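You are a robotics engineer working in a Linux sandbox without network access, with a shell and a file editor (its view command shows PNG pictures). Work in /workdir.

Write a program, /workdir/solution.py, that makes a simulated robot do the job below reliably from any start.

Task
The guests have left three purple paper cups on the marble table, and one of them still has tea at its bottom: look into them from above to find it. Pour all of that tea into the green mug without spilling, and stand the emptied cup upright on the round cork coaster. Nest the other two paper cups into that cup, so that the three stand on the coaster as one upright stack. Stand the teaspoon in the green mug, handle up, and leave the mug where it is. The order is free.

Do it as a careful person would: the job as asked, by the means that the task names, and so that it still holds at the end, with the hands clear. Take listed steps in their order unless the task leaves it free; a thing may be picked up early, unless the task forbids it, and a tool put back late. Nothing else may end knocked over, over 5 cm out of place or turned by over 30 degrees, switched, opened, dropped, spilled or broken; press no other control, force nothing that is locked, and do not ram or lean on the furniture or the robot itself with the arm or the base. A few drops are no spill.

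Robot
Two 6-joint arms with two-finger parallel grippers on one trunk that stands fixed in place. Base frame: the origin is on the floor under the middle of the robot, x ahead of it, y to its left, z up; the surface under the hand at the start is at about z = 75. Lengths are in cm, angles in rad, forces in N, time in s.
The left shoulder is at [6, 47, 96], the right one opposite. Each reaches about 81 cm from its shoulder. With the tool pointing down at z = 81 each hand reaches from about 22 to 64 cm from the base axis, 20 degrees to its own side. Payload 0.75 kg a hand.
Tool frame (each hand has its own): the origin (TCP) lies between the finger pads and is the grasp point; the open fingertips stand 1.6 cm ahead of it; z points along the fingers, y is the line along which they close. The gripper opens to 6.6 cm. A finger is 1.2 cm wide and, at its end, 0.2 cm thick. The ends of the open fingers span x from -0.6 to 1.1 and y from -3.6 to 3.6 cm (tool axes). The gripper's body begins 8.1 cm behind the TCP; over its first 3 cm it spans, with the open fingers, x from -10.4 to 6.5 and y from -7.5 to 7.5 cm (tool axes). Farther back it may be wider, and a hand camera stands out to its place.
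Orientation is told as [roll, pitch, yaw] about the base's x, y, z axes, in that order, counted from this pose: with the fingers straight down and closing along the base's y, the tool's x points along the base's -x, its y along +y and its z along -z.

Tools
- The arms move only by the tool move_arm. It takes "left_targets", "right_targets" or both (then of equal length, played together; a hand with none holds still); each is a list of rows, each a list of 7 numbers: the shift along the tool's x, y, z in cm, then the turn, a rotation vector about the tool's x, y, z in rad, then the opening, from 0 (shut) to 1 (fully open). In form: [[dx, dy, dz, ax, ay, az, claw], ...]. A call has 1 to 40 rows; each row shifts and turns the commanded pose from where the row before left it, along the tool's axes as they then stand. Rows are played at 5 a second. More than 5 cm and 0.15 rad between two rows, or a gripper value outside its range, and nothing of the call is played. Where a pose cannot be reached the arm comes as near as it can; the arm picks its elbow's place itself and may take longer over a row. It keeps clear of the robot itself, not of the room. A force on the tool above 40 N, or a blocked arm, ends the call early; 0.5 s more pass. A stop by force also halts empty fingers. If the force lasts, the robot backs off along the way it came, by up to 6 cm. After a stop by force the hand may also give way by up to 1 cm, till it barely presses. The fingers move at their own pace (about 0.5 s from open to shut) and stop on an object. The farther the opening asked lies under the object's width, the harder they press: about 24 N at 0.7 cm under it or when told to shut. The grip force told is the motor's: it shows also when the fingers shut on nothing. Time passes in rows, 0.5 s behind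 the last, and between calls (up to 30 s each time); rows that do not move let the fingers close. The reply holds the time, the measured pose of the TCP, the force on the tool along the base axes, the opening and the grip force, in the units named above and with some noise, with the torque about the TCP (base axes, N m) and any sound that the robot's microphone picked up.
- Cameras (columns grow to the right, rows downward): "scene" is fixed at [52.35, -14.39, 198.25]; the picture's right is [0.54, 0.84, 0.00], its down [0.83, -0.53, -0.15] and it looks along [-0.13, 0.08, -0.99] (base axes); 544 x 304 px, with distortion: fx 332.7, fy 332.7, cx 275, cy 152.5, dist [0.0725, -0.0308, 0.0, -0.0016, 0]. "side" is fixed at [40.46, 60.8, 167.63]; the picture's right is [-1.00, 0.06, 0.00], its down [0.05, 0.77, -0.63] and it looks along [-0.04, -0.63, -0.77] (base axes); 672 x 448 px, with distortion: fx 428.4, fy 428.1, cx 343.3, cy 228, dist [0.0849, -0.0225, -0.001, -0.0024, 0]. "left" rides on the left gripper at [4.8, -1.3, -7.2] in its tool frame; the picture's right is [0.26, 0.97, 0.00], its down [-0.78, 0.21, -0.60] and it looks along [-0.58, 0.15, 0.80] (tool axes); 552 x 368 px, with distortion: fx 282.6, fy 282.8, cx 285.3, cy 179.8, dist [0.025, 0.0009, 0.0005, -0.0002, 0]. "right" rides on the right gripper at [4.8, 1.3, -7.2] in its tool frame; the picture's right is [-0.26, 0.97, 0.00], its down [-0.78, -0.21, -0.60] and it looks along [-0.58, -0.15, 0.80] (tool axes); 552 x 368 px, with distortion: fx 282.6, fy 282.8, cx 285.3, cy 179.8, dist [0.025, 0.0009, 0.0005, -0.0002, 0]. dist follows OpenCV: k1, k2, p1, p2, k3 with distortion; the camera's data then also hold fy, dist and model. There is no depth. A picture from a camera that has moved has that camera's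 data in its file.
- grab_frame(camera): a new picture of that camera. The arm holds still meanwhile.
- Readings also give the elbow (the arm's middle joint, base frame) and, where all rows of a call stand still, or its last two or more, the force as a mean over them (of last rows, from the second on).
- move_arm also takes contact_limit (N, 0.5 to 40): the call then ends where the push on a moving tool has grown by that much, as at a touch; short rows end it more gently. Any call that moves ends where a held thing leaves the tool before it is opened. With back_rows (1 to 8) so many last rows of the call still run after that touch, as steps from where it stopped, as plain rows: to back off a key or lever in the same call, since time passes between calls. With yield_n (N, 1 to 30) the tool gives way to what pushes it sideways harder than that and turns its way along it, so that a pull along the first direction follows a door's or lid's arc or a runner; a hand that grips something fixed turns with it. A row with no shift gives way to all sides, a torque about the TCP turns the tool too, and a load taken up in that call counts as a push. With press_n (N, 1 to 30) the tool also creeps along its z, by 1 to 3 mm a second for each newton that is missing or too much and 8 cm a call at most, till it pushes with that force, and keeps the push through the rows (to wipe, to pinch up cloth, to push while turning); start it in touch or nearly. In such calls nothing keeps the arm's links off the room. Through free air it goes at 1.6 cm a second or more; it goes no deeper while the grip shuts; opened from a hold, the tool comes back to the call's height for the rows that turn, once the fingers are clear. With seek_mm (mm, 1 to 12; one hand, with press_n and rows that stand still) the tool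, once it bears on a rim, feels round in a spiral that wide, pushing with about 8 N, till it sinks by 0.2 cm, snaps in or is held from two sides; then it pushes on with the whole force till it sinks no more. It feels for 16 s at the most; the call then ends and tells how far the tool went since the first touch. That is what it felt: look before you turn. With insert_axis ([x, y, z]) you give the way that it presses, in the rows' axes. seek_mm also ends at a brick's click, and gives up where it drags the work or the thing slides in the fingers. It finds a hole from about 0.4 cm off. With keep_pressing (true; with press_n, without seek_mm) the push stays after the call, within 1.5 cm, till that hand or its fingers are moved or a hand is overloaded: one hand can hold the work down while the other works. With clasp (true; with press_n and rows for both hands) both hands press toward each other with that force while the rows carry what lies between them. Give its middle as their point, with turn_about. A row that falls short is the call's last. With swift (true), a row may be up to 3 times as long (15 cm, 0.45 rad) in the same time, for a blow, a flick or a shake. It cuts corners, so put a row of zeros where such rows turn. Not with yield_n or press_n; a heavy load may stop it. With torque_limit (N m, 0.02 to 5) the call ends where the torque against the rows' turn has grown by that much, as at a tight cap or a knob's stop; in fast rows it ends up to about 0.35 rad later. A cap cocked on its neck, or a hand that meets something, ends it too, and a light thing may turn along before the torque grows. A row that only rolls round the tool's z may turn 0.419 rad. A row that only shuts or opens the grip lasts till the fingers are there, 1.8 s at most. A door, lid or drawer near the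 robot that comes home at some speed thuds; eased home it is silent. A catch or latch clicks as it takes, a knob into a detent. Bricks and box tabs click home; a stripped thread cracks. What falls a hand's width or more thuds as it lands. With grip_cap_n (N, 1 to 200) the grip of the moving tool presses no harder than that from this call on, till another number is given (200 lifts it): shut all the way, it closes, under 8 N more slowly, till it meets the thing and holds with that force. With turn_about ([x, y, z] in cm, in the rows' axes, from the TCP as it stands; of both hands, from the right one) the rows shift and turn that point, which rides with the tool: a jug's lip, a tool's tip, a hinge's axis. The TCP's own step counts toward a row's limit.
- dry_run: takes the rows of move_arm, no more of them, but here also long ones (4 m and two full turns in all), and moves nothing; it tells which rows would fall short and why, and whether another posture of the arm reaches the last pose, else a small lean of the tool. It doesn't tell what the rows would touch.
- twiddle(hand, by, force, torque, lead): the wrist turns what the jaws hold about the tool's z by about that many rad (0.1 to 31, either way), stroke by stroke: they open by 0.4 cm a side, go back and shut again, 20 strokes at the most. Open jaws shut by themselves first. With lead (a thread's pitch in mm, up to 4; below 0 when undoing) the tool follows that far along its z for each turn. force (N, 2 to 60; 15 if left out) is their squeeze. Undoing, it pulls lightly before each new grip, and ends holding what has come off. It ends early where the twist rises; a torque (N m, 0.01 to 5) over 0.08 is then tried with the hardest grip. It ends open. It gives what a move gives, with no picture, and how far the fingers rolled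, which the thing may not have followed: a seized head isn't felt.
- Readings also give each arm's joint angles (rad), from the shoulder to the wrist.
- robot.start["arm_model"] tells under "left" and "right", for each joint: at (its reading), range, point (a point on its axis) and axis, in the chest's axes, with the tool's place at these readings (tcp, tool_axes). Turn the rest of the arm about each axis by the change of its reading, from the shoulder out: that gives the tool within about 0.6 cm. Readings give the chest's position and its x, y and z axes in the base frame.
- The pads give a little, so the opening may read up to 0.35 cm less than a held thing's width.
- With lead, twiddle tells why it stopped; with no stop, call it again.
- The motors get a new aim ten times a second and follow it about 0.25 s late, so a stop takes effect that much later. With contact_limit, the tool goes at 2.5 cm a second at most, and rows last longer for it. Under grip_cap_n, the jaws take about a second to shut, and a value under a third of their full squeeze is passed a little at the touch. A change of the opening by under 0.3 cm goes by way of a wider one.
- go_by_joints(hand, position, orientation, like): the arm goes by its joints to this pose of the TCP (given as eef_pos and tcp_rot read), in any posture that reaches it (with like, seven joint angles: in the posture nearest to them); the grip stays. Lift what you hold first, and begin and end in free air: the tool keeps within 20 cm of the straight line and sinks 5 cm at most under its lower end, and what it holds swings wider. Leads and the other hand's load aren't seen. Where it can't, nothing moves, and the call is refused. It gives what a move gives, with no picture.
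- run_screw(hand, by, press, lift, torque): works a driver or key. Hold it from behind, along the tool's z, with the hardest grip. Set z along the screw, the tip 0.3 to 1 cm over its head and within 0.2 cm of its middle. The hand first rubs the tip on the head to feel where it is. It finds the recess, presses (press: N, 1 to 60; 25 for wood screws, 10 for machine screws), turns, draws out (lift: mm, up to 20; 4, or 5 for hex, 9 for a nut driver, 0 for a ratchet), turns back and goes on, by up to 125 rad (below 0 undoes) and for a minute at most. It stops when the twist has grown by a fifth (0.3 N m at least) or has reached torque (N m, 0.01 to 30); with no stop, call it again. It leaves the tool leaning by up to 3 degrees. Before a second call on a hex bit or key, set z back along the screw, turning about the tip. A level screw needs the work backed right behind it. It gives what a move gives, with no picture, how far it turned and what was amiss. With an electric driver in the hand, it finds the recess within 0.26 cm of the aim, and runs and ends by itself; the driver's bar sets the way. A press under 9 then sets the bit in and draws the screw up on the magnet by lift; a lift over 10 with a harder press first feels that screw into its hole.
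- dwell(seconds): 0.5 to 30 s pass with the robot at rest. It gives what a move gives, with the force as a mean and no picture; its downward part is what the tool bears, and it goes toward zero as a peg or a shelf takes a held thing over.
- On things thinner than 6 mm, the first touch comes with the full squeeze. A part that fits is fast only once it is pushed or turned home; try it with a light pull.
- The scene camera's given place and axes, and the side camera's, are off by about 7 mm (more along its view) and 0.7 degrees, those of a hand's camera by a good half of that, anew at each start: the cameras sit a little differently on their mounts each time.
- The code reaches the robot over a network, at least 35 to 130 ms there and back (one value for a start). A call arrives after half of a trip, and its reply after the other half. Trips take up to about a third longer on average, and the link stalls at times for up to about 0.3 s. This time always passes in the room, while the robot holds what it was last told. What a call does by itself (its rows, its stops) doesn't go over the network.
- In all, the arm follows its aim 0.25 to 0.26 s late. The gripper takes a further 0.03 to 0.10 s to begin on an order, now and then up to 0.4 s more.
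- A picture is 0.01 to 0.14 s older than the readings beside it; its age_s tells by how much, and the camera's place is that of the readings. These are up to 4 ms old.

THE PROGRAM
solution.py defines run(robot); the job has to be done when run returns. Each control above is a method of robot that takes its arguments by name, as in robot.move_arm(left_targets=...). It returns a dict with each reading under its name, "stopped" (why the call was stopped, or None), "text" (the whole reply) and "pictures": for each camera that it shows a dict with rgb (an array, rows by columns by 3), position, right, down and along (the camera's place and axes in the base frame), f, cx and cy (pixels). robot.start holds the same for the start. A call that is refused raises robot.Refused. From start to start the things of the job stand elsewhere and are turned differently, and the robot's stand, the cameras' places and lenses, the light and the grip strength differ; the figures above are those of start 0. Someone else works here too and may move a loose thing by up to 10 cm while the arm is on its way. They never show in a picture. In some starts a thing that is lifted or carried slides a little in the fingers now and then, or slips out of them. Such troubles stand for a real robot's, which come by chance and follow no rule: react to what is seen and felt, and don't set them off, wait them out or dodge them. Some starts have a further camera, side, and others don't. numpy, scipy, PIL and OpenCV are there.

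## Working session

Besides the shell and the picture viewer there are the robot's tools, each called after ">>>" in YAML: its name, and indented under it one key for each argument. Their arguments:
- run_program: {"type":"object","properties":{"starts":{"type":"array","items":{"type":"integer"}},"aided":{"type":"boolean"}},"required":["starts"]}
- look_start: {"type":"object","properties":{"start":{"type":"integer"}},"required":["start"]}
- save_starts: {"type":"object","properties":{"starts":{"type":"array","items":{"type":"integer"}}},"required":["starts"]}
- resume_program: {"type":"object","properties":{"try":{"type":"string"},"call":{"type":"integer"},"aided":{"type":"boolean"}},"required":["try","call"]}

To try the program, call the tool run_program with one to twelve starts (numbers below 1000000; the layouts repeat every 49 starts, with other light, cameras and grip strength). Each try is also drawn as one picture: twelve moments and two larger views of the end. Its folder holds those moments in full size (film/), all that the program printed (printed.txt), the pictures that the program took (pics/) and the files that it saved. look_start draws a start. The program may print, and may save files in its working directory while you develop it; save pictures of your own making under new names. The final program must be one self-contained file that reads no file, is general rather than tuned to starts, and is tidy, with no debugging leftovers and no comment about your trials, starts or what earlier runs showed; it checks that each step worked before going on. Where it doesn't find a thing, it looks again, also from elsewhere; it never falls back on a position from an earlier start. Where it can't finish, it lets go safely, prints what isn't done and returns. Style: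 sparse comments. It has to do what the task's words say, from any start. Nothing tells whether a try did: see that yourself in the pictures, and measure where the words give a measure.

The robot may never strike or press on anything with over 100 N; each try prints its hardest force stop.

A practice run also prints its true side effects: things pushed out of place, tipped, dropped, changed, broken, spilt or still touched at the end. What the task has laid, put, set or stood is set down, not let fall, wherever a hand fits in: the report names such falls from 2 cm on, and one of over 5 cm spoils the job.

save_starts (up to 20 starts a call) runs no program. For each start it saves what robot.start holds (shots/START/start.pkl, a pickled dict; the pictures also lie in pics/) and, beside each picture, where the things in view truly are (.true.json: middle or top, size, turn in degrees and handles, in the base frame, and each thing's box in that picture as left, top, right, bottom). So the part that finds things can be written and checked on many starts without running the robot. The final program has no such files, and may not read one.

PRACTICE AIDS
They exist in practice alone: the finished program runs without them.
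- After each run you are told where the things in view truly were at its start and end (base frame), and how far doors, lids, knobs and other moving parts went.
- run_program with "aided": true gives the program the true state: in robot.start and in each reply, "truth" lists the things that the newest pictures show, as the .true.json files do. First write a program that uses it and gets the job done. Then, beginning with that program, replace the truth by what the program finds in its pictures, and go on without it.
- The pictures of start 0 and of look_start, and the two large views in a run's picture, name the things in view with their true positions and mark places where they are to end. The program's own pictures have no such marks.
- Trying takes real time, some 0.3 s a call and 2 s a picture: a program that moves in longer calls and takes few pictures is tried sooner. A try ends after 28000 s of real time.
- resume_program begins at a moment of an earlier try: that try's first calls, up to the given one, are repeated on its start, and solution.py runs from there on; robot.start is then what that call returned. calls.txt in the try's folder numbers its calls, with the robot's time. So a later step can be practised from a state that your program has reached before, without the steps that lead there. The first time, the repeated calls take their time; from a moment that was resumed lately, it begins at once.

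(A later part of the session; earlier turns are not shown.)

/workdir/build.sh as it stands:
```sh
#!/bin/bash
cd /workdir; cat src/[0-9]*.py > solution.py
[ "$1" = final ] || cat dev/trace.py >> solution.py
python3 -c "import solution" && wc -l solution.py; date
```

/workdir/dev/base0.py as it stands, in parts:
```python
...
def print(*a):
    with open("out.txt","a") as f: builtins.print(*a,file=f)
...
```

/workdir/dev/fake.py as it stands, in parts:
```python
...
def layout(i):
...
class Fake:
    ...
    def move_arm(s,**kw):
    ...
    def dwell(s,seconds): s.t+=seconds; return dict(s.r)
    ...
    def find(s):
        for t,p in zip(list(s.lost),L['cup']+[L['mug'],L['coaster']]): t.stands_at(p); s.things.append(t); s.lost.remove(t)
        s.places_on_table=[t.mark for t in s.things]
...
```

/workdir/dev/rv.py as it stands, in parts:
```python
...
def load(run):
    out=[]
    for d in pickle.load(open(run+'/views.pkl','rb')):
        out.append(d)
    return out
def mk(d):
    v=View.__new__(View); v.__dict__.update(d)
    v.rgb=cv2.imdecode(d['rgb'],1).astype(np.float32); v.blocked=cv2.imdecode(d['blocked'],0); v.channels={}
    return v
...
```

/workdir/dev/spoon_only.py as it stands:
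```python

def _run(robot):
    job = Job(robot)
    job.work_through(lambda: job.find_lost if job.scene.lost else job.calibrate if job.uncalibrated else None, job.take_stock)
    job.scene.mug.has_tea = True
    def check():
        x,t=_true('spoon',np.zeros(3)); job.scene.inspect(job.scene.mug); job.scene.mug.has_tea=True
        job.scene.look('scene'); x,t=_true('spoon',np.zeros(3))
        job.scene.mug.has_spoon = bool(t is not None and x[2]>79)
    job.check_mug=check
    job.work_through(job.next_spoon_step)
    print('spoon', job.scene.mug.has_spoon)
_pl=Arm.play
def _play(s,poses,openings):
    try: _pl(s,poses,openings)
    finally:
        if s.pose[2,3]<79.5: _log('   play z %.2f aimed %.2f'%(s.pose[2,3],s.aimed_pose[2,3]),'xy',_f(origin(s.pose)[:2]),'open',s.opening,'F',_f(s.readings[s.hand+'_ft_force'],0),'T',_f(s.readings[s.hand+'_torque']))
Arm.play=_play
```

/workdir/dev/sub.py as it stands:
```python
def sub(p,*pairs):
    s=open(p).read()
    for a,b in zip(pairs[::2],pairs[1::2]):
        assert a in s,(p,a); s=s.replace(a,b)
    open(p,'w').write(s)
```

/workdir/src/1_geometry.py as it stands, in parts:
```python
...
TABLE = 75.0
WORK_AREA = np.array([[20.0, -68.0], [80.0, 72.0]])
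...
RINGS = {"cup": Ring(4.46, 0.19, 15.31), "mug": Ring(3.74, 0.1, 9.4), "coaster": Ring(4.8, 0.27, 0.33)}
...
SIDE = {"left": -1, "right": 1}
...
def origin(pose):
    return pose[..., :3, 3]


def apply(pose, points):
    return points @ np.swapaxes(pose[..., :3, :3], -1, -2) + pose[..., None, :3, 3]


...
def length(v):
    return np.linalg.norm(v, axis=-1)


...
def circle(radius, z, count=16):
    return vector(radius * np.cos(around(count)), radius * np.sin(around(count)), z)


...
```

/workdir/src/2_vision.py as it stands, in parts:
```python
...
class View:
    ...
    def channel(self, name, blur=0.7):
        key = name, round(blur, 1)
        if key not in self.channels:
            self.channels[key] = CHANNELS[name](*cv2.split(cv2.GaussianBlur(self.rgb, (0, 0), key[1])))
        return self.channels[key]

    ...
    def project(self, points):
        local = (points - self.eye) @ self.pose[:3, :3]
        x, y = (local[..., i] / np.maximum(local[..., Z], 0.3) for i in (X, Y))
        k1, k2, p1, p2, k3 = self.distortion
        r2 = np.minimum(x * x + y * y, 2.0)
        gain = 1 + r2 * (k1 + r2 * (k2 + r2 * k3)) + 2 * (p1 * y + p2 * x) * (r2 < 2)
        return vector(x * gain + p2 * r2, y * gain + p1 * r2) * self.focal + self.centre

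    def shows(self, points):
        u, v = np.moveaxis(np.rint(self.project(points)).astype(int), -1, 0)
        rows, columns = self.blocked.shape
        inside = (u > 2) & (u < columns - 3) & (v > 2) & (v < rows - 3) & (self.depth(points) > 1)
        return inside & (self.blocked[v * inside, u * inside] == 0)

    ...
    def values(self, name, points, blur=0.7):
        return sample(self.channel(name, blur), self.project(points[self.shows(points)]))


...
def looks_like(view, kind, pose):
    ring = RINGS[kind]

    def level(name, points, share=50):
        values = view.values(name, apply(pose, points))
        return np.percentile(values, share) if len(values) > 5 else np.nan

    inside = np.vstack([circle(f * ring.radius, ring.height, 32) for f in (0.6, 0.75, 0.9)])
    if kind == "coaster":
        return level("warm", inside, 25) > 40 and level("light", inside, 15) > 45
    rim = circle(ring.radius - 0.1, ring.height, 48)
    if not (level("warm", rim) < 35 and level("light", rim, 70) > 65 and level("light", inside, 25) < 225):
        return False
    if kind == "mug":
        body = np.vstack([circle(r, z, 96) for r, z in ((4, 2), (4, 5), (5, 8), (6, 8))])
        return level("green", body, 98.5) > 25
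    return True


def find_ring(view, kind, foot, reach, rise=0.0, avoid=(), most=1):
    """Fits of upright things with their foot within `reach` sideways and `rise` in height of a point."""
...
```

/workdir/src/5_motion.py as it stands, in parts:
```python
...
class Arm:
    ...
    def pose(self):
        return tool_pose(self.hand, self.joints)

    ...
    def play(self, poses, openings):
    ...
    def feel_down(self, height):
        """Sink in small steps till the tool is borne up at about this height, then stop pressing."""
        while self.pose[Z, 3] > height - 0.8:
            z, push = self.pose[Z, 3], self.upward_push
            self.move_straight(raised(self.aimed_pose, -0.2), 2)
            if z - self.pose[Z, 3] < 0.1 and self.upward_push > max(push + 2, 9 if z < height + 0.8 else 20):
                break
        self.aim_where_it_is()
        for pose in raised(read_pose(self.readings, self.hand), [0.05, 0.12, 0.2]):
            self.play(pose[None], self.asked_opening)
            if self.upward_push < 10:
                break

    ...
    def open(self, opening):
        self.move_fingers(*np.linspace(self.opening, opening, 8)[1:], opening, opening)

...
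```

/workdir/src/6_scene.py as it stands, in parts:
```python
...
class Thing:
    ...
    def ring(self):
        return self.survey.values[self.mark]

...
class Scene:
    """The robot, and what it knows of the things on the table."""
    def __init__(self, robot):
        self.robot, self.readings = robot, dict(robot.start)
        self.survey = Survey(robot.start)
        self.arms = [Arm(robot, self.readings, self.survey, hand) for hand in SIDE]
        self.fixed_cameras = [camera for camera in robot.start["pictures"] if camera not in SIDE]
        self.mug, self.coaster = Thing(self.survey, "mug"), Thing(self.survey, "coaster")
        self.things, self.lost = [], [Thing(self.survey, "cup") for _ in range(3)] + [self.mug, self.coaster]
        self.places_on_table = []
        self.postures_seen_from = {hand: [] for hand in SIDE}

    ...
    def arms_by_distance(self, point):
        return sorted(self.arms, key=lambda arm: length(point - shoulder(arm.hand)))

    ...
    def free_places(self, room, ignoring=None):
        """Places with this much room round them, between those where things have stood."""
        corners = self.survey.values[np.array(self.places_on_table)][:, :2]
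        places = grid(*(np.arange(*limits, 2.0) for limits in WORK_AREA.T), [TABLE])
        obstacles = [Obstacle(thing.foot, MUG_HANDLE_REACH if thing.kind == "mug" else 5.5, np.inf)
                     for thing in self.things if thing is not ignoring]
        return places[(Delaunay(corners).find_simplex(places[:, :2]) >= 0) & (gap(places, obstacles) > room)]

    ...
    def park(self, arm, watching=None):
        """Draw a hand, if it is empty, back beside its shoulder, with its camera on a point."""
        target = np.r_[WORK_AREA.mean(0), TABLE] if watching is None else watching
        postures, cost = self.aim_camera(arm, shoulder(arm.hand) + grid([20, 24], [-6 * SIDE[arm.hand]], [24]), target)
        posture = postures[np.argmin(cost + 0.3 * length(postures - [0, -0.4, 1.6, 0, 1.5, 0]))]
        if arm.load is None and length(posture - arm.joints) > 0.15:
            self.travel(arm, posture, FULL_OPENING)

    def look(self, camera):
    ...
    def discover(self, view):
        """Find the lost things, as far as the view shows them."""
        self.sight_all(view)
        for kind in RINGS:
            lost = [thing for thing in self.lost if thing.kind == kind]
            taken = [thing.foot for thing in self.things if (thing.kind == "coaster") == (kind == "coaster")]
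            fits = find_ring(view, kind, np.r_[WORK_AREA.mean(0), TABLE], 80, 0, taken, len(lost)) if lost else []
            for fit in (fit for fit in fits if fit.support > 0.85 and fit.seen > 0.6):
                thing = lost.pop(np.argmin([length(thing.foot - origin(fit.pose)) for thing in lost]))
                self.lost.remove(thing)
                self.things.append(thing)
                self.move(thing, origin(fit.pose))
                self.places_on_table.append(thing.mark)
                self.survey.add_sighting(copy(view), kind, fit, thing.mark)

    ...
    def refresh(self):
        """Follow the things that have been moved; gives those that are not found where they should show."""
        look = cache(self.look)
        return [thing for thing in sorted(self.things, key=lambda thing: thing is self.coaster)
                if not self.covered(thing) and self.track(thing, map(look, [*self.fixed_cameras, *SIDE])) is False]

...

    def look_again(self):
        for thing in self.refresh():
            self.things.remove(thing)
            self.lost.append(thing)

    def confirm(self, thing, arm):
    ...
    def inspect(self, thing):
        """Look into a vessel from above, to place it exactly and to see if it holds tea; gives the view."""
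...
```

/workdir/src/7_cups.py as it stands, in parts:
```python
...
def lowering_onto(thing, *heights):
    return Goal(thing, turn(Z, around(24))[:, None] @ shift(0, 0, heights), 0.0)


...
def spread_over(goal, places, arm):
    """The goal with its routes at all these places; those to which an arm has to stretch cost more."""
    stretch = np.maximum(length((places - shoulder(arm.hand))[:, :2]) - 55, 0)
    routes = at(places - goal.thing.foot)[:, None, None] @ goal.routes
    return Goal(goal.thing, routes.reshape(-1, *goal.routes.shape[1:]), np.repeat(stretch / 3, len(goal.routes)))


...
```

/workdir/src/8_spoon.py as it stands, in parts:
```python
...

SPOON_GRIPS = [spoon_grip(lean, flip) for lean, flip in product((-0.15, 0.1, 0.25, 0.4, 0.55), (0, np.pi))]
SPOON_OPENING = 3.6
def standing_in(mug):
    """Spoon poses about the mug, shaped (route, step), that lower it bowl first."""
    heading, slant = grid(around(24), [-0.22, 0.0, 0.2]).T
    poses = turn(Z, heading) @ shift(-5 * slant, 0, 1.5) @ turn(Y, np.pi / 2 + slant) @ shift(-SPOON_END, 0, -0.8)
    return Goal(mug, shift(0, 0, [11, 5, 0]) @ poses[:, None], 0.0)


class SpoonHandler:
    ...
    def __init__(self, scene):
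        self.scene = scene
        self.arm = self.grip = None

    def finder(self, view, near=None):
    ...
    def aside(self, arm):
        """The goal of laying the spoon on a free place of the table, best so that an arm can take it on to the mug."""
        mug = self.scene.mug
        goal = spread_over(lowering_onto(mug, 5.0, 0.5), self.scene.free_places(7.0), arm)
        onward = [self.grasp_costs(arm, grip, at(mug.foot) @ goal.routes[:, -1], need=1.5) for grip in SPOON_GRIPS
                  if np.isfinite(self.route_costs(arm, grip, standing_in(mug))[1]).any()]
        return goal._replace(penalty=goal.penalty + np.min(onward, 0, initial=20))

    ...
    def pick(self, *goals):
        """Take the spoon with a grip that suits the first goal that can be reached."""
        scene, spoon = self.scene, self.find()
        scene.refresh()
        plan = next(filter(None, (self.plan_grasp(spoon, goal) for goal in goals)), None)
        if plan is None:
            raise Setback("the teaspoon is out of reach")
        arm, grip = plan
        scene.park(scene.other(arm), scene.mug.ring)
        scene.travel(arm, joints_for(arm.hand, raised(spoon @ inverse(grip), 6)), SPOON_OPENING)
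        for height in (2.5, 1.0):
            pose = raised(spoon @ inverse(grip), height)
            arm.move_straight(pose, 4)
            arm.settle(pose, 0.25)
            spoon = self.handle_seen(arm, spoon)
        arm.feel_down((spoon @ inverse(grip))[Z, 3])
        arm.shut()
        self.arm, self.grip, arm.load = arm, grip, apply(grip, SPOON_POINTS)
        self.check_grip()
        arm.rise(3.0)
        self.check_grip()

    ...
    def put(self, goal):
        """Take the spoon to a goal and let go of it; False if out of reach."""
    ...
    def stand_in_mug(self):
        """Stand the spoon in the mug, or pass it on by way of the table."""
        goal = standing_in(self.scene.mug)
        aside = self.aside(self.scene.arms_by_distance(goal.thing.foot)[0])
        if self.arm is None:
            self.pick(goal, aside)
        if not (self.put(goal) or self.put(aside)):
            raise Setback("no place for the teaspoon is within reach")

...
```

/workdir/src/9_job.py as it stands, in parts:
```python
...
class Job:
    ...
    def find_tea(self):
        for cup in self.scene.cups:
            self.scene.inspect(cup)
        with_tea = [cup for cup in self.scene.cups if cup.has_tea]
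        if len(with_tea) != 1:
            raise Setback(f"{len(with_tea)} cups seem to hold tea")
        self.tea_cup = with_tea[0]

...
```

```bash
cd /workdir && cat > dev/t_feel.py <<'E'
import glob,re,pickle,sys,numpy as np
for d in sorted(sum((glob.glob(f'runs/{r}_*') for r in sys.argv[1:]),[])):
    try: L=pickle.load(open(d+'/log.pkl','rb')); T=open(d+'/out.txt').read()
    except Exception: continue
    for m in re.finditer(r'^ *(\d+) +\d+ +feel_down',T,re.M):
        n=int(m[1]); i=n
        while L[i][0]=='move_arm': i-=1
        h=list(L[n][1])[0].split('_')[0]; z=[L[k][2][h+'_eef_pos'][2] if h+'_eef_pos' in L[k][2] else L[k-1][2][h+'_eef_pos'][2] for k in range(i,n+2)]
        F=[L[k][2][h+'_ft_force'] for k in range(i+1,n+2)]
        print(d[5:],' '.join('%d/%d'%(round(-100*dz),f[2]) for dz,f in zip(np.diff(z),F)),'|F|max %d'%np.linalg.norm(F,axis=1).max())
E
python3 dev/t_feel.py 044 015 016 014 | cut -c1-140 | head -40; cat src/3_spoon.py | sed -n 1,200p
```

```text
014_start18 23/7 17/7 23/7 17/8 1/19 -1/2 3/0 |F|max 19
015_start105 14/7 16/6 21/7 11/7 3/16 1/4 -1/3 |F|max 16
015_start106 19/5 28/6 21/6 1/8 1/11 -2/3 -1/2 |F|max 13
015_start54 25/5 28/5 9/8 0/10 1/15 1/3 -1/0 |F|max 15
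015_start59 24/5 19/4 23/4 20/5 9/7 1/10 -7/1 5/3 |F|max 12
015_start61 26/6 29/6 18/7 21/6 8/9 0/0 0/0 |F|max 9
015_start62 24/6 24/7 16/7 2/9 -1/8 1/5 |F|max 13
015_start63 29/6 15/5 14/10 1/16 -1/-1 1/0 |F|max 17
015_start64 8/5 25/5 22/6 20/6 6/11 0/4 -3/3 |F|max 12
015_start65 14/6 25/6 23/5 37/5 13/6 2/12 -1/9 -3/6 |F|max 12
015_start66 27/5 15/5 18/6 18/6 1/11 0/4 -8/3 |F|max 22
015_start67 12/7 23/7 16/6 28/9 1/18 -1/-2 1/0 |F|max 18
015_start68 20/4 14/5 27/5 4/5 14/7 1/10 0/10 -1/8 |F|max 12
015_start68 12/4 23/5 4/4 30/5 0/7 0/9 0/11 1/1 0/0 |F|max 17
016_start100 28/6 17/7 17/4 25/6 2/12 -7/0 -1/0 |F|max 12
016_start101 22/7 23/7 12/6 23/8 5/10 -1/0 -6/3 |F|max 13
016_start102 21/5 26/6 19/7 1/11 1/4 0/2 |F|max 11
016_start104 19/4 22/4 19/5 23/5 16/4 15/5 5/8 0/10 0/13 -2/4 -2/2 |F|max 21
016_start107 10/5 18/5 26/5 14/4 20/5 14/8 1/13 0/-1 -3/0 |F|max 13
016_start109 30/7 15/6 19/6 21/7 5/18 -1/-1 -3/0 |F|max 18
016_start111 16/5 16/5 20/5 7/9 2/14 -2/1 0/1 |F|max 14
016_start113 26/5 20/5 17/6 23/7 1/11 0/6 -3/4 |F|max 11
016_start115 6/0 5/1 3/2 1/4 7/5 22/4 16/5 23/5 17/7 1/9 -5/4 3/3 |F|max 20
016_start62 27/6 18/5 4/5 25/6 1/12 0/4 -1/4 |F|max 15
016_start98 25/5 26/5 12/4 18/4 4/7 1/11 -2/5 0/6 |F|max 12
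016_start99 11/5 11/5 23/5 28/6 5/8 0/12 -2/2 0/2 |F|max 15
044_start147 34/4 10/4 31/5 20/4 1/7 0/9 1/13 -2/7 -2/9 |F|max 18
044_start148 22/5 20/5 17/5 24/6 4/10 0/4 -1/3 |F|max 18
044_start149 25/5 21/5 13/6 19/5 21/8 0/16 1/-3 -6/0 |F|max 17
044_start150 8/6 19/6 26/7 20/6 9/14 1/6 -5/1 |F|max 18
044_start151 20/6 9/5 14/6 13/9 1/14 -1/1 0/1 |F|max 16
044_start152 25/5 17/5 20/8 0/11 1/2 3/1 |F|max 12
044_start154 11/5 15/6 22/6 20/7 2/12 1/13 -2/1 |F|max 16
044_start154 11/4 18/7 21/6 9/7 18/10 2/19 -3/-2 -3/0 |F|max 20
044_start155 21/5 17/4 16/4 25/5 14/7 1/11 -1/0 -1/0 |F|max 15
044_start156 27/6 16/5 20/6 19/5 25/7 1/11 -1/2 -3/0 |F|max 11
044_start164 23/4 24/4 27/6 12/6 1/10 -10/3 2/2 |F|max 17
044_start165 9/8 26/7 27/7 9/11 1/-4 2/0 |F|max 12
044_start166 8/4 7/4 27/5 17/3 5/9 2/11 -4/6 0/5 |F|max 24
044_start166 -3/4 16/4 28/4 11/4 13/5 0/8 0/11 0/0 2/0 |F|max 19
# ---------------------------------------------------------------- seeing the spoon

Spoon = namedtuple("Spoon", "pose score")
Outline = namedtuple("Outline", "points normals heights")
Levels = namedtuple("Levels", "darkest lightest glint light")
SPOON_BOWL_AT, SPOON_END = 4.75, 7.0


def bowl_outline():
    """One side of the lying spoon's bowl, as complex numbers; x runs from the handle to the bowl."""
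    rim = np.exp(1j * np.linspace(0.3, 2.6, 12))
    normals = rim.real / 2.25 + 1j * rim.imag / 1.42
    return Outline(SPOON_BOWL_AT + 2.25 * rim.real + 1.42j * rim.imag, normals / np.abs(normals), np.full(12, 1.05))


def handle_outline(along):
    return Outline(along + 1j * np.interp(along, [-6, 2], [0.4, 0.18]), 1j, np.interp(along, [-5, 2], [0.25, 1.2]))


BOWL, HANDLE, PAST_HANDLE = bowl_outline(), handle_outline(np.linspace(-6.8, 1.8, 12)), handle_outline(np.linspace(-9, -7.6, 4))
HANDLE_END = Outline(-6.9 + 1j * np.linspace(0, 0.2, 3), -1, np.full(3, 0.25))
SPOON_POINTS = np.vstack([vector(part.points.real, side * part.points.imag, part.heights)[::3]
                          for part in (BOWL, HANDLE) for side in (1, -1)])


def disc(size):
    return cv2.getStructuringElement(cv2.MORPH_ELLIPSE, (size, size))


def lattice(reach_x, reach_y, step):
    return (span(reach_x, step)[:, None] + 1j * span(reach_y, step)).reshape(-1, 1)


def mean_of_seen(values, least):
    return np.nansum(values, -1) / np.maximum(np.isfinite(values).sum(-1), least)


class SpoonFinder:
    """Looks on the table for a dark, glinting bowl and a handle that stand out from calm marble on both sides."""

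    CELL, HEIGHT = 0.1, TABLE + 1.0

    def __init__(self, view, near=None, reach=25.0):
        low, high = WORK_AREA if near is None else (near[:2] - reach, near[:2] + reach)
        self.low, self.eye = complex(*low), view.eye
        ys, xs = (np.arange(low[i], high[i], self.CELL) for i in (Y, X))
        cells = vector(xs[None], ys[:, None], self.HEIGHT)
        self.places = xs[None] + 1j * ys[:, None]
        self.shown = np.pad((view.shows(cells) & (unit(view.eye - cells)[..., Z] > 0.25))[1:-1, 1:-1], 1)
        light = np.log(sample(view.channel("light", 0.5), view.project(cells)) + 15)
        self.darkest = cv2.erode(light, disc(5))
        self.glints = cv2.dilate(cv2.morphologyEx(light, cv2.MORPH_TOPHAT, disc(15)), disc(9))
        self.layers = np.where(self.shown, [self.darkest, cv2.dilate(light, disc(5)), self.glints, light], np.nan)

    def levels(self, part, outwards, places, headings):
        """The levels along an outline, each shaped (pose, side, point)."""
        eye = complex(*self.eye[:2])
        parallax = (self.eye[Z] - self.HEIGHT) / (self.eye[Z] - TABLE - part.heights)
        points = part.points + outwards * part.normals
        points = places[:, None, None] + headings[:, None, None] * np.array([points, points.conj()])
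        spots = (eye + (points - eye) * parallax - self.low) / self.CELL
        rows, columns = (np.clip(np.rint(index).astype(int), 0, count - 1)
                         for index, count in zip((spots.imag, spots.real), self.shown.shape))
        return Levels(*self.layers[:, rows, columns])

    def prominence(self, part, *poses):
        """How far the levels inside an outline stand out from the range beside it, from 0 to 1."""
        inside, beside = (self.levels(part, outwards, *poses) for outwards in (-0.25, 0.65))
        low, high = beside.darkest.min(1, keepdims=True), beside.lightest.max(1, keepdims=True)
        contrast = np.maximum(low - inside.darkest, 0) + np.maximum(inside.lightest - high, 0)
        return contrast / (contrast + high - low + 0.08)

    def handle_scores(self, *poses):
        handle, past = (self.prominence(part, *poses).max(1) for part in (HANDLE, PAST_HANDLE))
        stretches = mean_of_seen(handle.reshape(-1, 3, 4), 2)
        return np.sqrt(stretches).mean(1) ** 2 * (1 - 0.6 * mean_of_seen(past, 2))

    def spoon_scores(self, *poses):
        core, beside = (self.levels(BOWL, outwards, *poses) for outwards in (-0.8, 0.65))
        dark, glint = (np.nan_to_num(np.clip(level / 0.25, 0, 1)).mean((1, 2))
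                       for level in (beside.darkest - core.darkest, core.glint))
        outline = mean_of_seen(self.prominence(BOWL, *poses).min(1), 12)
        return np.sqrt(outline * dark * glint * self.handle_scores(*poses))

    def edge_scores(self, *poses):
        """How much more the light changes across the outline than just outside it."""
        light = [np.concatenate([self.levels(part, outwards, *poses).light for part in (BOWL, HANDLE, HANDLE_END)], -1)
                 for outwards in (-0.13, 0.13, 0.39)]
        across, outside = np.minimum(np.abs(np.diff(light, axis=0)), 0.4)
        return np.nansum(across - outside, (1, 2))

    @staticmethod
    def best(scores_of, pose, offsets, turns):
        """The best spoon among a pose's offsets and turns, which are complex numbers in its own axes."""
        heading = complex(*pose[:2, X])
        places, headings = np.broadcast_arrays(complex(*pose[:2, 3]) + heading * offsets, heading * turns)
        scores = scores_of(places.ravel(), headings.ravel())
        place, heading = places.flat[np.argmax(scores)], headings.flat[np.argmax(scores)]
        return Spoon(shift(place.real, place.imag, TABLE) @ turn(Z, np.angle(heading)), scores.max())

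    def likely_bowls(self, count):
        dark = cv2.morphologyEx(self.darkest, cv2.MORPH_BLACKHAT, np.ones((45, 45), np.uint8))
        blob = np.prod([cv2.GaussianBlur(self.shown * np.minimum(level, 0.5), (0, 0), 8) for level in (dark, self.glints)], 0)
        peaks = blob == cv2.dilate(blob, disc(9))
        return self.places[peaks][np.argsort(-blob[peaks])[:count]]

    def spoons(self):
        """Likely spoons, best first."""
        found, turns = [], np.exp(1j * around(120))
        for bowl in self.likely_bowls(30):
            pose = shift(bowl.real, bowl.imag, TABLE)
            pose = self.best(self.spoon_scores, pose, lattice(0.8, 0.8, 0.4) - turns * SPOON_BOWL_AT, turns).pose
            found.append(self.best(self.spoon_scores, pose, lattice(0.5, 0.5, 0.1), np.exp(1j * span(0.06, 0.015))))
        return sorted(found, key=lambda spoon: -spoon.score)

    def fitted(self, pose, lengthwise):
        return self.best(self.edge_scores, pose, lattice(lengthwise, 1.0, 0.1), np.exp(1j * span(0.1, 0.015)))
```

```bash
cd /workdir && sed -n 206,222p runs/046_start32/calls.txt | tr '\n' ';'; cat > solution.py <<'E'
import numpy as np
def show(tag, r):
    print(tag, r['right_eef_pos'], r['right_tcp_rot'], 'F', r['right_ft_force'], 'open', r['right_opening'], r['right_gripper_force'], r.get('stopped'),
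          [(t['centre'], t['tilt']) for t in r.get('truth', []) if t['name'] == 'teaspoon'])
def run(robot):
    show('start', robot.start)
    robot.grab_frame(camera='right')
    for o in (3.05, 2.5, 1.95, 1.4, 0):
        r = robot.move_arm(right_targets=[[0, 0, 0, 0, 0, 0, o / 6.6]])
        show(o, r)
        if r['stopped']:
            break
    robot.grab_frame(camera='right')
    robot.grab_frame(camera='side')
E
```

```text
206 340.8 s move_arm;207 342.8 s move_arm;208 344.0 s move_arm;209 344.0 s grab_frame;210 345.4 s move_arm;211 345.5 s grab_frame;212 346.7 s move_arm;213 347.9 s move_arm;214 349.0 s move_arm;215 350.2 s move_arm;216 351.4 s move_arm;217 352.5 s move_arm;218 353.3 s move_arm;219 354.1 s move_arm;220 354.8 s move_arm;221 355.9 s move_arm;222 357.9 s move_arm;
```

>>> resume_program:
  try: "046_start32"
  call: 220
  aided: true

```text
start 32: the program ran to its end; ended at 357 s after 5 calls; force stops 1, the hardest at 40 N; side effects: none; picture: runs/050_start32/film.png
truly, at the start (base frame, cm): used paper cup middle [31.8, 1.8, 82.7], turned -76.0 degrees; mug middle [41.8, -19.9, 79.7], turned 42.0 degrees; coaster top [42.2, 18.6, 75.6], turned 177.0 degrees; used paper cup middle [56.1, 9.4, 82.7], turned 42.0 degrees; used paper cup middle [34.4, 31.5, 82.7], turned 12.0 degrees; cup far top [56.1, 9.4, 75.9], turned 42.0 degrees; teaspoon middle [27.7, -50.8, 75.7], turned -12.0 degrees; mug green top [40.5, -21.1, 75.7], turned 42.0 degrees; coaster middle [42.2, 18.6, 75.3], turned 177.0 degrees
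truly, at the end (base frame, cm): used paper cup middle [41.6, 18.1, 83.3], turned -50.0 degrees; mug middle [41.8, -19.9, 79.7], turned 42.0 degrees; coaster top [42.2, 18.6, 75.6], turned 177.0 degrees; used paper cup middle [41.6, 18.1, 84.7], turned -14.0 degrees; cup near top [41.6, 18.1, 76.5], turned -50.0 degrees; used paper cup middle [41.6, 18.1, 86.0], turned 40.0 degrees; cup right top [41.6, 18.1, 77.8], turned -14.0 degrees; teaspoon middle [27.7, -50.8, 75.7], turned -12.0 degrees; mug green top [40.5, -21.1, 75.7], turned 42.0 degrees
start [25.53, -50.17, 76.7] [-0.002, 0.152, -0.124] F [-0.2, -9.7, 19.9] open 3.76 5.8 None [([27.7, -50.8, 75.7], 0)]
3.05 [25.48, -50.34, 76.73] [-0.003, 0.152, -0.128] F [-3.8, -14.7, 17.3] open 3.32 8.1 None [([27.7, -50.8, 75.7], 0)]
2.5 [25.47, -50.42, 76.73] [-0.007, 0.152, -0.131] F [2.5, -1.6, 0.5] open 2.52 0.8 stopped in row 1 (right hand): the force on the tool passed its limit at 40 N (the readings are from after the stop); the commanded pose is now the measured one [([27.7, -50.8, 75.7], 0)]
```

```bash
cd /workdir && cat > solution.py <<'E'
import numpy as np
def show(tag, r):
    print(tag, r['right_eef_pos'], 'F', r['right_ft_force'], 'open', r['right_opening'], r['right_gripper_force'], r.get('stopped'),
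          [(t['centre'], t['tilt']) for t in r.get('truth', []) if t['name'] == 'teaspoon'])
def run(robot):
    show('start', robot.start)
    up = np.array([0.151, 0, -0.988])
    for i in range(7):
        r = robot.move_arm(right_targets=[[*(0.1 * up), 0, 0, 0, 3.6 / 6.6]])
        show('ease', r)
        if r['right_ft_force'][2] < 7:
            break
    show('shut', robot.move_arm(right_targets=[[0, 0, 0, 0, 0, 0, o / 6.6] for o in (3.05, 2.5, 1.95, 1.4, 1.4, 0, 0, 0)]))
    show('lift', robot.move_arm(right_targets=[[*(0.5 * up), 0, 0, 0, 0]] * 6))
    show('see', {**robot.dwell(seconds=1), **robot.grab_frame(camera='right')})
E
```

```text
(no output)
```

>>> resume_program:
  try: "046_start32"
  call: 220
  aided: true

```text
start 32: the program ran to its end; ended at 362 s after 6 calls; force stops 0; side effects: spoon is still touched; picture: runs/051_start32/film.png
truly, at the start (base frame, cm): used paper cup middle [31.8, 1.8, 82.7], turned -76.0 degrees; mug middle [41.8, -19.9, 79.7], turned 42.0 degrees; coaster top [42.2, 18.6, 75.6], turned 177.0 degrees; used paper cup middle [56.1, 9.4, 82.7], turned 42.0 degrees; used paper cup middle [34.4, 31.5, 82.7], turned 12.0 degrees; cup far top [56.1, 9.4, 75.9], turned 42.0 degrees; teaspoon middle [27.7, -50.8, 75.7], turned -12.0 degrees; mug green top [40.5, -21.1, 75.7], turned 42.0 degrees; coaster middle [42.2, 18.6, 75.3], turned 177.0 degrees
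truly, at the end (base frame, cm): used paper cup middle [41.6, 18.1, 83.3], turned -50.0 degrees; mug middle [41.8, -19.9, 79.7], turned 42.0 degrees; used paper cup middle [41.6, 18.1, 84.7], turned -14.0 degrees; used paper cup middle [41.6, 18.1, 86.0], turned 40.0 degrees; teaspoon middle [27.3, -50.0, 78.3], turned -11.0 degrees; mug green top [40.5, -21.1, 75.7], turned 42.0 degrees
start [25.53, -50.17, 76.7] F [-0.2, -9.7, 19.9] open 3.76 5.8 None [([27.7, -50.8, 75.7], 0)]
ease [25.52, -50.17, 76.7] F [0.6, -10.1, 14.6] open 3.76 5.5 None [([27.7, -50.8, 75.7], 0)]
ease [25.51, -50.16, 76.71] F [0.7, -10.1, 3.2] open 3.76 5.0 None [([27.7, -50.8, 75.7], 0)]
shut [25.52, -49.7, 76.71] F [4.2, -0.3, 2.5] open 0.64 33.2 None [([27.8, -50.1, 75.7], 3)]
lift [24.97, -49.65, 79.24] F [3.7, 0.7, -13.0] open 0.64 32.8 None [([27.2, -50.0, 78.2], 4)]
see [24.98, -49.66, 79.29] F [2.4, 0.1, -13.5] open 0.64 32.8 None [([27.3, -50.0, 78.3], 4)]
```

```bash
cd /workdir && python3 - <<'E'
import sys
sys.path.insert(0,'dev')
from sub import sub
sub('src/5_motion.py',
'''        """Sink in small steps till the tool is borne up at about this height, then stop pressing."""
''','''        """Sink till the tool is borne up at about this height, then stop pressing, or the fingers would wedge."""
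''',
'''            if z - self.pose[Z, 3] < 0.1 and self.upward_push > max(push + 2, 9 if z < height + 0.8 else 20):
                break
''','''            held_up = z - self.pose[Z, 3] < 0.1 and self.upward_push > push + 2
            if self.upward_push > (20 if z > height + 0.8 else 9 if held_up else 13):
                break
''',
'''[0.05, 0.12, 0.2]):
            self.play(pose[None], self.asked_opening)
            if self.upward_push < 10:
''','''np.arange(0.05, 0.9, 0.1)):
            self.play(pose[None], self.asked_opening)
            if self.upward_push < 6:
''')
sub('src/2_vision.py',
'''    inside = np.vstack([circle(f * ring.radius, ring.height, 32) for f in (0.6, 0.75, 0.9)])
    if kind == "coaster":
        return level("warm", inside, 25) > 40 and''',
'''    colour_cast = 0.0 if view.camera in SIDE else np.median(view.channel("warm"))
    inside = np.vstack([circle(f * ring.radius, ring.height, 32) for f in (0.6, 0.75, 0.9)])
    if kind == "coaster":
        return level("warm", inside, 25) > 34 + colour_cast and''',
'''level("warm", rim) < 35 and''','''level("warm", rim) < 30 + colour_cast and''')
sub('src/6_scene.py',
'''        self.places_on_table = []
''','''        self.places_on_table, self.doubtful_places = [], []
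''',
'''            fits = find_ring(view, kind, np.r_[WORK_AREA.mean(0), TABLE], 80''',
'''            if kind == "cup" and view.camera in self.fixed_cameras:
                taken += self.doubtful_places
            fits = find_ring(view, kind, np.r_[WORK_AREA.mean(0), TABLE], 80''',
'''    def look_again(self):
        for thing in self.refresh():
            self.things.remove(thing)
            self.lost.append(thing)
''','''    def lose(self, thing):
        self.things.remove(thing)
        self.lost.append(thing)

    def look_again(self):
        for thing in self.refresh():
            self.lose(thing)
''')
sub('src/9_job.py',
'''        for cup in self.scene.cups:
            self.scene.inspect(cup)
        with_tea''','''        """Look into each cup; one that the close look does not bear out is searched for anew."""
        for cup in self.scene.cups:
            try:
                self.scene.inspect(cup)
            except Setback:
                self.scene.lose(cup)
                self.scene.doubtful_places.append(cup.foot)
                raise
        with_tea''')
sub('src/8_spoon.py',
'product((-0.15, 0.1, 0.25, 0.4, 0.55), (0, np.pi))','product((-0.45, -0.3, -0.15, 0.1, 0.25, 0.4, 0.55), (0, np.pi))',
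'''        self.arm = self.grip = None
''','''        self.arm = self.grip = self.found = None
''',
'''        """The goal of laying the spoon on a free place of the table, best so that an arm can take it on to the mug."""
        mug = self.scene.mug
        goal = spread_over(lowering_onto(mug, 5.0, 0.5), self.scene.free_places(7.0), arm)
''','''        """The goal of laying the spoon where it was or on a free place, best so that an arm can take it on to the mug."""
        mug = self.scene.mug
        goal = spread_over(lowering_onto(mug, 5.0, 0.5), np.vstack([self.scene.free_places(7.0), origin(self.found)]), arm)
''',
'''scene, spoon = self.scene, self.find()''','''scene, spoon = self.scene, self.found''',
'''        goal = standing_in(self.scene.mug)
        aside = self.aside(self.scene.arms_by_distance(goal.thing.foot)[0])
        if self.arm is None:
            self.pick(goal, aside)
        if not (self.put(goal) or self.put(aside)):
''','''        goal, taker = standing_in(self.scene.mug), self.scene.arms_by_distance(self.scene.mug.foot)[0]
        if self.arm is None:
            self.found = self.find()
            self.pick(goal, self.aside(taker))
        if not (self.put(goal) or self.put(self.aside(taker))):
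''')
E
./build.sh final; python3 dev/fake.py 32 38 0 3 7 69 72 75 80 84 132 232 332 432 2>&1 | cut -c1-200
cat > dev/t_warm2.py <<'E'
import sys,glob; sys.path.insert(0,'/workdir/dev')
from rv import *
R={}
for run in sorted(glob.glob('/workdir/runs/044_*')+glob.glob('/workdir/runs/01[56]_*')):
    for d in load(run)[:40]:
        if d['camera'] not in SIDE: continue
        v=mk(d)
        for kind,foot,_ in d['things']:
            r=RINGS[kind]
            if length(foot-v.eye)>55 or d['why'][-2:]!=['inspect','look_at']: continue
            p=foot+(circle(r.radius-0.1,r.height,48) if kind!='coaster' else circle(3,r.height,48))
            if v.shows(p).mean()>0.9 and length(v.project(p.mean(0))-v.centre)<(110 if kind!='coaster' else 400): R.setdefault(kind,[]).append(np.median(v.values('warm',p)))
for k,a in R.items(): print(k,len(a),np.percentile(a,[0,5,50,95,100]).round())
E
python3 dev/t_warm2.py
```

```text
1760 solution.py
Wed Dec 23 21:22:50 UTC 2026
32 All done. mu:r0 co:l0 cu:l0 cu:l2 sp:r-4 sp:r3 sim 379 calls 125 cpu 10 [31.8  1.8] [ 40. -21.]
38 All done. mu:l0 cu:l0 cu:l0 sp:r4 sim 323 calls 97 cpu 8 [32.  19.4] [33.  9.]
0 All done. mu:r0 co:l0 cu:l0 cu:l4 sp:r4 sim 324 calls 104 cpu 7 [39.8 -1.3] [ 40. -20.]
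3 All done. mu:l0 cu:l0 cu:l0 sp:r6 sim 309 calls 95 cpu 7 [32.7 16.2] [37.  1.]
7 All done. mu:r0 co:l0 cu:l0 cu:l0 sp:r1 sim 322 calls 105 cpu 5 [40.9 -5. ] [ 31. -25.]
69 All done. mu:l0 cu:l0 cu:l0 sp:r4 sim 302 calls 95 cpu 7 [35.3 20.1] [30. -2.]
72 All done. mu:l0 cu:l0 cu:l0 sp:r4 sim 333 calls 99 cpu 8 [34.6 20.4] [33.  4.]
75 All done. mu:l0 cu:l0 cu:l0 sp:r6 sim 318 calls 94 cpu 6 [33.  24.7] [43.  9.]
80 All done. mu:l0 cu:l0 cu:l0 sp:r4 sim 311 calls 95 cpu 7 [27.5 16.9] [37. -1.]
84 All done. mu:l0 cu:l0 cu:l0 sp:r1 sim 321 calls 97 cpu 7 [27.3 20.6] [30.  6.]
132 All done. mu:r0 co:l0 cu:l4 cu:l0 sp:r4 sim 317 calls 104 cpu 6 [38.33824546 -3.17581549] [ 44. -19.]
232 All done. mu:r0 co:l0 cu:l0 cu:l0 sp:r4 sim 327 calls 104 cpu 7 [31.54916935 -5.05483071] [ 35. -18.]
332 All done. mu:r0 co:l0 cu:l4 cu:l0 sp:r1 sim 323 calls 104 cpu 6 [34.7966716  -2.28013477] [ 41. -15.]
432 All done. mu:r0 co:l0 cu:l0 cu:l0 sp:r4 sim 314 calls 104 cpu 6 [29.70340033 -1.35458759] [ 39. -13.]
cup 111 [-3.  0.  8. 20. 29.]
coaster 32 [20. 29. 58. 70. 74.]
mug 7 [ 2.  3.  7. 14. 14.]
```

```bash
cd /workdir && python3 - <<'E'
import sys
sys.path.insert(0,'dev')
from sub import sub
sub('src/2_vision.py',
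'''    colour_cast = 0.0 if view.camera in SIDE else np.median(view.channel("warm"))
''','''    warm_as_cork = 35 if view.camera in SIDE else np.median(view.channel("warm")) + 31
''','> 34 + colour_cast','> warm_as_cork','< 30 + colour_cast','< warm_as_cork')
E
cat > dev/t_disc.py <<'E'
import sys,json,glob,pickle,types,os; sys.path.insert(0,'/workdir/dev')
from fake import *
from PIL import Image
def pic(f):
    c=json.load(open(f[:-3]+'json')); c['rgb']=np.array(Image.open(f).convert('RGB')); return c
jobs={}
for f in glob.glob('/workdir/runs/*/pics/00[3-6]_scene.png'):
    i=int(f.split('start')[1].split('/')[0]); 
    if int(f.split('/')[-3][:3])>=12 and int(f.split('/')[-3][:3]) not in range(18,44): jobs[i]=f
for d in glob.glob('/workdir/shots/*'): jobs.setdefault(int(d.split('/')[-1]),d+'/pics/000_scene.png')
n=0
for i,f in sorted(jobs.items())[int(sys.argv[1])::2]:
    same=[int(d.split('/')[-1]) for d in glob.glob('/workdir/shots/*') if int(d.split('/')[-1])%49==i%49]
    j=i if i in same else same[0]; L=layout(j); r=Fake(j); r.start['pictures']['scene']=pic(f)
    r.grab_frame=lambda camera:r.start
    sc=Scene(r)
    if 'runs' in f:
        for a in sc.arms: sc.park(a)
    sc.discover(sc.look('scene')); n+=1
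    bad=[(t.kind,t.foot.round()) for t in sc.things if min(length((t.foot-p)[:2]) for p in (L['cup'] if t.kind=='cup' else [L[t.kind]]))>6]
    if bad or (sc.lost and 'runs' in f): print(i,f[9:20],'ghost',bad,'lost',[t.kind for t in sc.lost])
print(n,'checked')
E
(python3 dev/t_disc.py 0 & python3 dev/t_disc.py 1; wait) 2>&1 | cut -c1-200
```

```text
19 runs/012_st ghost [] lost ['mug']
39 runs/046_st ghost [] lost ['mug']
43 runs/046_st ghost [] lost ['cup']
58 runs/012_st ghost [] lost ['mug']
106 runs/015_st ghost [('coaster', array([51., 39., 75.]))] lost ['cup']
113 runs/016_st ghost [] lost ['mug']
147 runs/044_st ghost [] lost ['mug']
155 runs/044_st ghost [('coaster', array([51., 39., 75.]))] lost ['cup']
166 runs/044_st ghost [] lost ['mug']
63 checked
12 shots/12/pi ghost [('coaster', array([44., 44., 75.]))] lost []
20 runs/045_st ghost [] lost ['cup']
22 runs/045_st ghost [] lost ['cup']
28 runs/045_st ghost [] lost ['cup', 'mug']
38 runs/046_st ghost [] lost ['mug']
42 runs/046_st ghost [] lost ['mug']
49 runs/012_st ghost [] lost ['mug']
53 runs/012_st ghost [] lost ['mug']
59 runs/015_st ghost [] lost ['mug']
61 runs/015_st ghost [('coaster', array([42., 44., 75.]))] lost []
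102 runs/016_st ghost [] lost ['mug']
988 shots/988/p ghost [('coaster', array([50., 39., 75.]))] lost []
992 shots/992/p ghost [('coaster', array([42., 42., 75.]))] lost []
63 checked
```

```bash
cd /workdir && grep -h -m1 "coaster True" runs/044_start155/out.txt runs/015_start61/out.txt | cut -c1-110; cat > dev/ghost.py <<'E'

_ll=looks_like
def looks_like(view,kind,pose):
    if kind=='cup' and view.camera=='scene' and np.median(view.channel('warm'))<-12:
        r=RINGS[kind]; w=view.values('warm',apply(pose,circle(r.radius-0.1,r.height,48))); l=view.values('light',apply(pose,circle(r.radius-0.1,r.height,48)))
        if len(w)>40 and 25<np.median(w)<35 and np.percentile(l,70)>65: return True
    return _ll(view,kind,pose)
E
./build.sh && cat dev/ghost.py >> solution.py && sed -n '/^_pl=/,$p' dev/spoon_only.py >> solution.py
```

```text
 59   119     sight scene coaster True [51.3 39.5 75.0] err [-0.33 0.15] sur 0.3 seen 1.00 sup 1.00 
 45    90     sight scene coaster True [43.2 43.6 75.0] err [0.13 0.30] sur 0.6 seen 1.00 sup 1.00 
1866 solution.py
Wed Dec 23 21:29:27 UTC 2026
```

>>> run_program:
  starts: [32,38,81,130]
  aided: true

```text
start 32: the program ran to its end; ended at 737 s after 427 calls; force stops 0; side effects: none; picture: runs/052_start32/film.png
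truly, at the start (base frame, cm): used paper cup middle [31.8, 1.8, 82.7], turned -76.0 degrees; mug middle [41.8, -19.9, 79.7], turned 42.0 degrees; coaster top [42.2, 18.6, 75.6], turned 177.0 degrees; used paper cup middle [56.1, 9.4, 82.7], turned 42.0 degrees; used paper cup middle [34.4, 31.5, 82.7], turned 12.0 degrees; cup far top [56.1, 9.4, 75.9], turned 42.0 degrees; teaspoon middle [27.7, -50.8, 75.7], turned -12.0 degrees; mug green top [40.5, -21.1, 75.7], turned 42.0 degrees; coaster middle [42.2, 18.6, 75.3], turned 177.0 degrees
truly, at the end (base frame, cm): used paper cup middle [42.0, 18.4, 83.3], turned -45.0 degrees; mug middle [41.8, -19.9, 79.7], turned 42.0 degrees; coaster top [42.2, 18.6, 75.6], turned 177.0 degrees; used paper cup middle [42.0, 18.4, 84.7], turned -27.0 degrees; cup near top [42.0, 18.4, 76.5], turned -45.0 degrees; used paper cup middle [64.3, 6.5, 82.7], turned 44.0 degrees; cup right top [42.0, 18.4, 77.8], turned -27.0 degrees; teaspoon middle [39.6, -19.2, 82.0], turned -61.0 degrees; mug green top [40.5, -21.1, 75.7], turned 42.0 degrees
Setback: a cup is out of reach
Setback: a cup is out of reach
Setback: a cup is out of reach
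Setback: a cup is out of reach
Setback: a cup is out of reach
Setback: a cup is out of reach
Setback: a cup is out of reach
Setback: a cup is out of reach
Setback: a cup is out of reach
Setback: the teaspoon's handle is not in the fingers
Setback: the teaspoon's handle is not in the fingers
Setback: the teaspoon's handle is not in the fingers
Setback: the mug is no longer where it was
Not done: nesting the other two cups

start 38: the program ran to its end; ended at 413 s after 219 calls; force stops 0; side effects: none; picture: runs/052_start38/film.png
truly, at the start (base frame, cm): used paper cup middle [32.0, 19.4, 82.7], turned -90.0 degrees; mug middle [32.8, 6.8, 79.7], turned -107.0 degrees; coaster top [29.0, 30.4, 75.6], turned -90.0 degrees; used paper cup middle [59.1, 28.0, 82.7], turned -60.0 degrees; used paper cup middle [43.5, 42.4, 82.7], turned -135.0 degrees; cup far top [59.1, 28.0, 75.9], turned -60.0 degrees; teaspoon middle [33.6, -49.7, 75.7], turned 92.0 degrees; mug green top [33.3, 8.5, 75.7], turned -107.0 degrees; coaster middle [29.0, 30.4, 75.3], turned -90.0 degrees
truly, at the end (base frame, cm): used paper cup middle [29.1, 30.6, 83.3], turned -59.0 degrees; mug middle [32.8, 6.8, 79.7], turned -107.0 degrees; coaster top [29.0, 30.4, 75.6], turned -90.0 degrees; used paper cup middle [29.1, 30.6, 84.9], turned -164.0 degrees; cup near top [29.1, 30.6, 76.5], turned -59.0 degrees; used paper cup middle [29.1, 30.6, 86.2], turned -56.0 degrees; cup right top [29.1, 30.6, 78.1], turned -164.0 degrees; teaspoon middle [35.1, 9.7, 82.1], turned -155.0 degrees; mug green top [33.3, 8.5, 75.7], turned -107.0 degrees; coaster middle [29.0, 30.4, 75.3], turned -90.0 degrees
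Setback: no view into the cup
All done.

start 81: the program ran to its end; ended at 477 s after 275 calls; force stops 0; side effects: none; picture: runs/052_start81/film.png
truly, at the start (base frame, cm): used paper cup middle [31.8, 1.8, 82.7], turned -76.0 degrees; mug middle [41.8, -19.9, 79.7], turned 42.0 degrees; coaster top [42.2, 18.6, 75.6], turned 177.0 degrees; used paper cup middle [56.1, 9.4, 82.7], turned 42.0 degrees; used paper cup middle [34.4, 31.5, 82.7], turned 12.0 degrees; cup far top [56.1, 9.4, 75.9], turned 42.0 degrees; teaspoon middle [27.7, -50.8, 75.7], turned -12.0 degrees; mug green top [40.5, -21.1, 75.7], turned 42.0 degrees; coaster middle [42.2, 18.6, 75.3], turned 177.0 degrees
truly, at the end (base frame, cm): used paper cup middle [41.8, 18.4, 83.3], turned -49.0 degrees; mug middle [41.8, -19.9, 79.7], turned 42.0 degrees; coaster top [42.2, 18.6, 75.6], turned 177.0 degrees; used paper cup middle [41.8, 18.4, 84.7], turned 23.0 degrees; cup near top [41.8, 18.4, 76.5], turned -49.0 degrees; used paper cup middle [41.8, 18.4, 86.0], turned 41.0 degrees; cup right top [41.8, 18.4, 77.8], turned 23.0 degrees; teaspoon middle [39.7, -19.1, 82.0], turned -55.0 degrees; mug green top [40.5, -21.1, 75.7], turned 42.0 degrees
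All done.

start 130: the program ran to its end; ended at 498 s after 268 calls; force stops 0; side effects: none; picture: runs/052_start130/film.png
truly, at the start (base frame, cm): used paper cup middle [31.8, 1.8, 82.7], turned -76.0 degrees; mug middle [41.8, -19.9, 79.7], turned 42.0 degrees; coaster top [42.2, 18.6, 75.6], turned 177.0 degrees; used paper cup middle [56.1, 9.4, 82.7], turned 42.0 degrees; used paper cup middle [34.4, 31.5, 82.7], turned 12.0 degrees; cup far top [56.1, 9.4, 75.9], turned 42.0 degrees; teaspoon middle [27.7, -50.8, 75.7], turned -12.0 degrees; mug green top [40.5, -21.1, 75.7], turned 42.0 degrees; coaster middle [42.2, 18.6, 75.3], turned 177.0 degrees
truly, at the end (base frame, cm): used paper cup middle [41.8, 18.3, 83.3], turned -51.0 degrees; mug middle [41.8, -19.9, 79.7], turned 42.0 degrees; coaster top [42.2, 18.6, 75.6], turned 177.0 degrees; used paper cup middle [41.8, 18.3, 84.7], turned -15.0 degrees; cup near top [41.8, 18.3, 76.5], turned -51.0 degrees; used paper cup middle [41.8, 18.3, 86.0], turned 39.0 degrees; cup right top [41.8, 18.3, 77.8], turned -15.0 degrees; teaspoon middle [39.3, -19.2, 82.1], turned -62.0 degrees; mug green top [40.5, -21.1, 75.7], turned 42.0 degrees
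All done.
```

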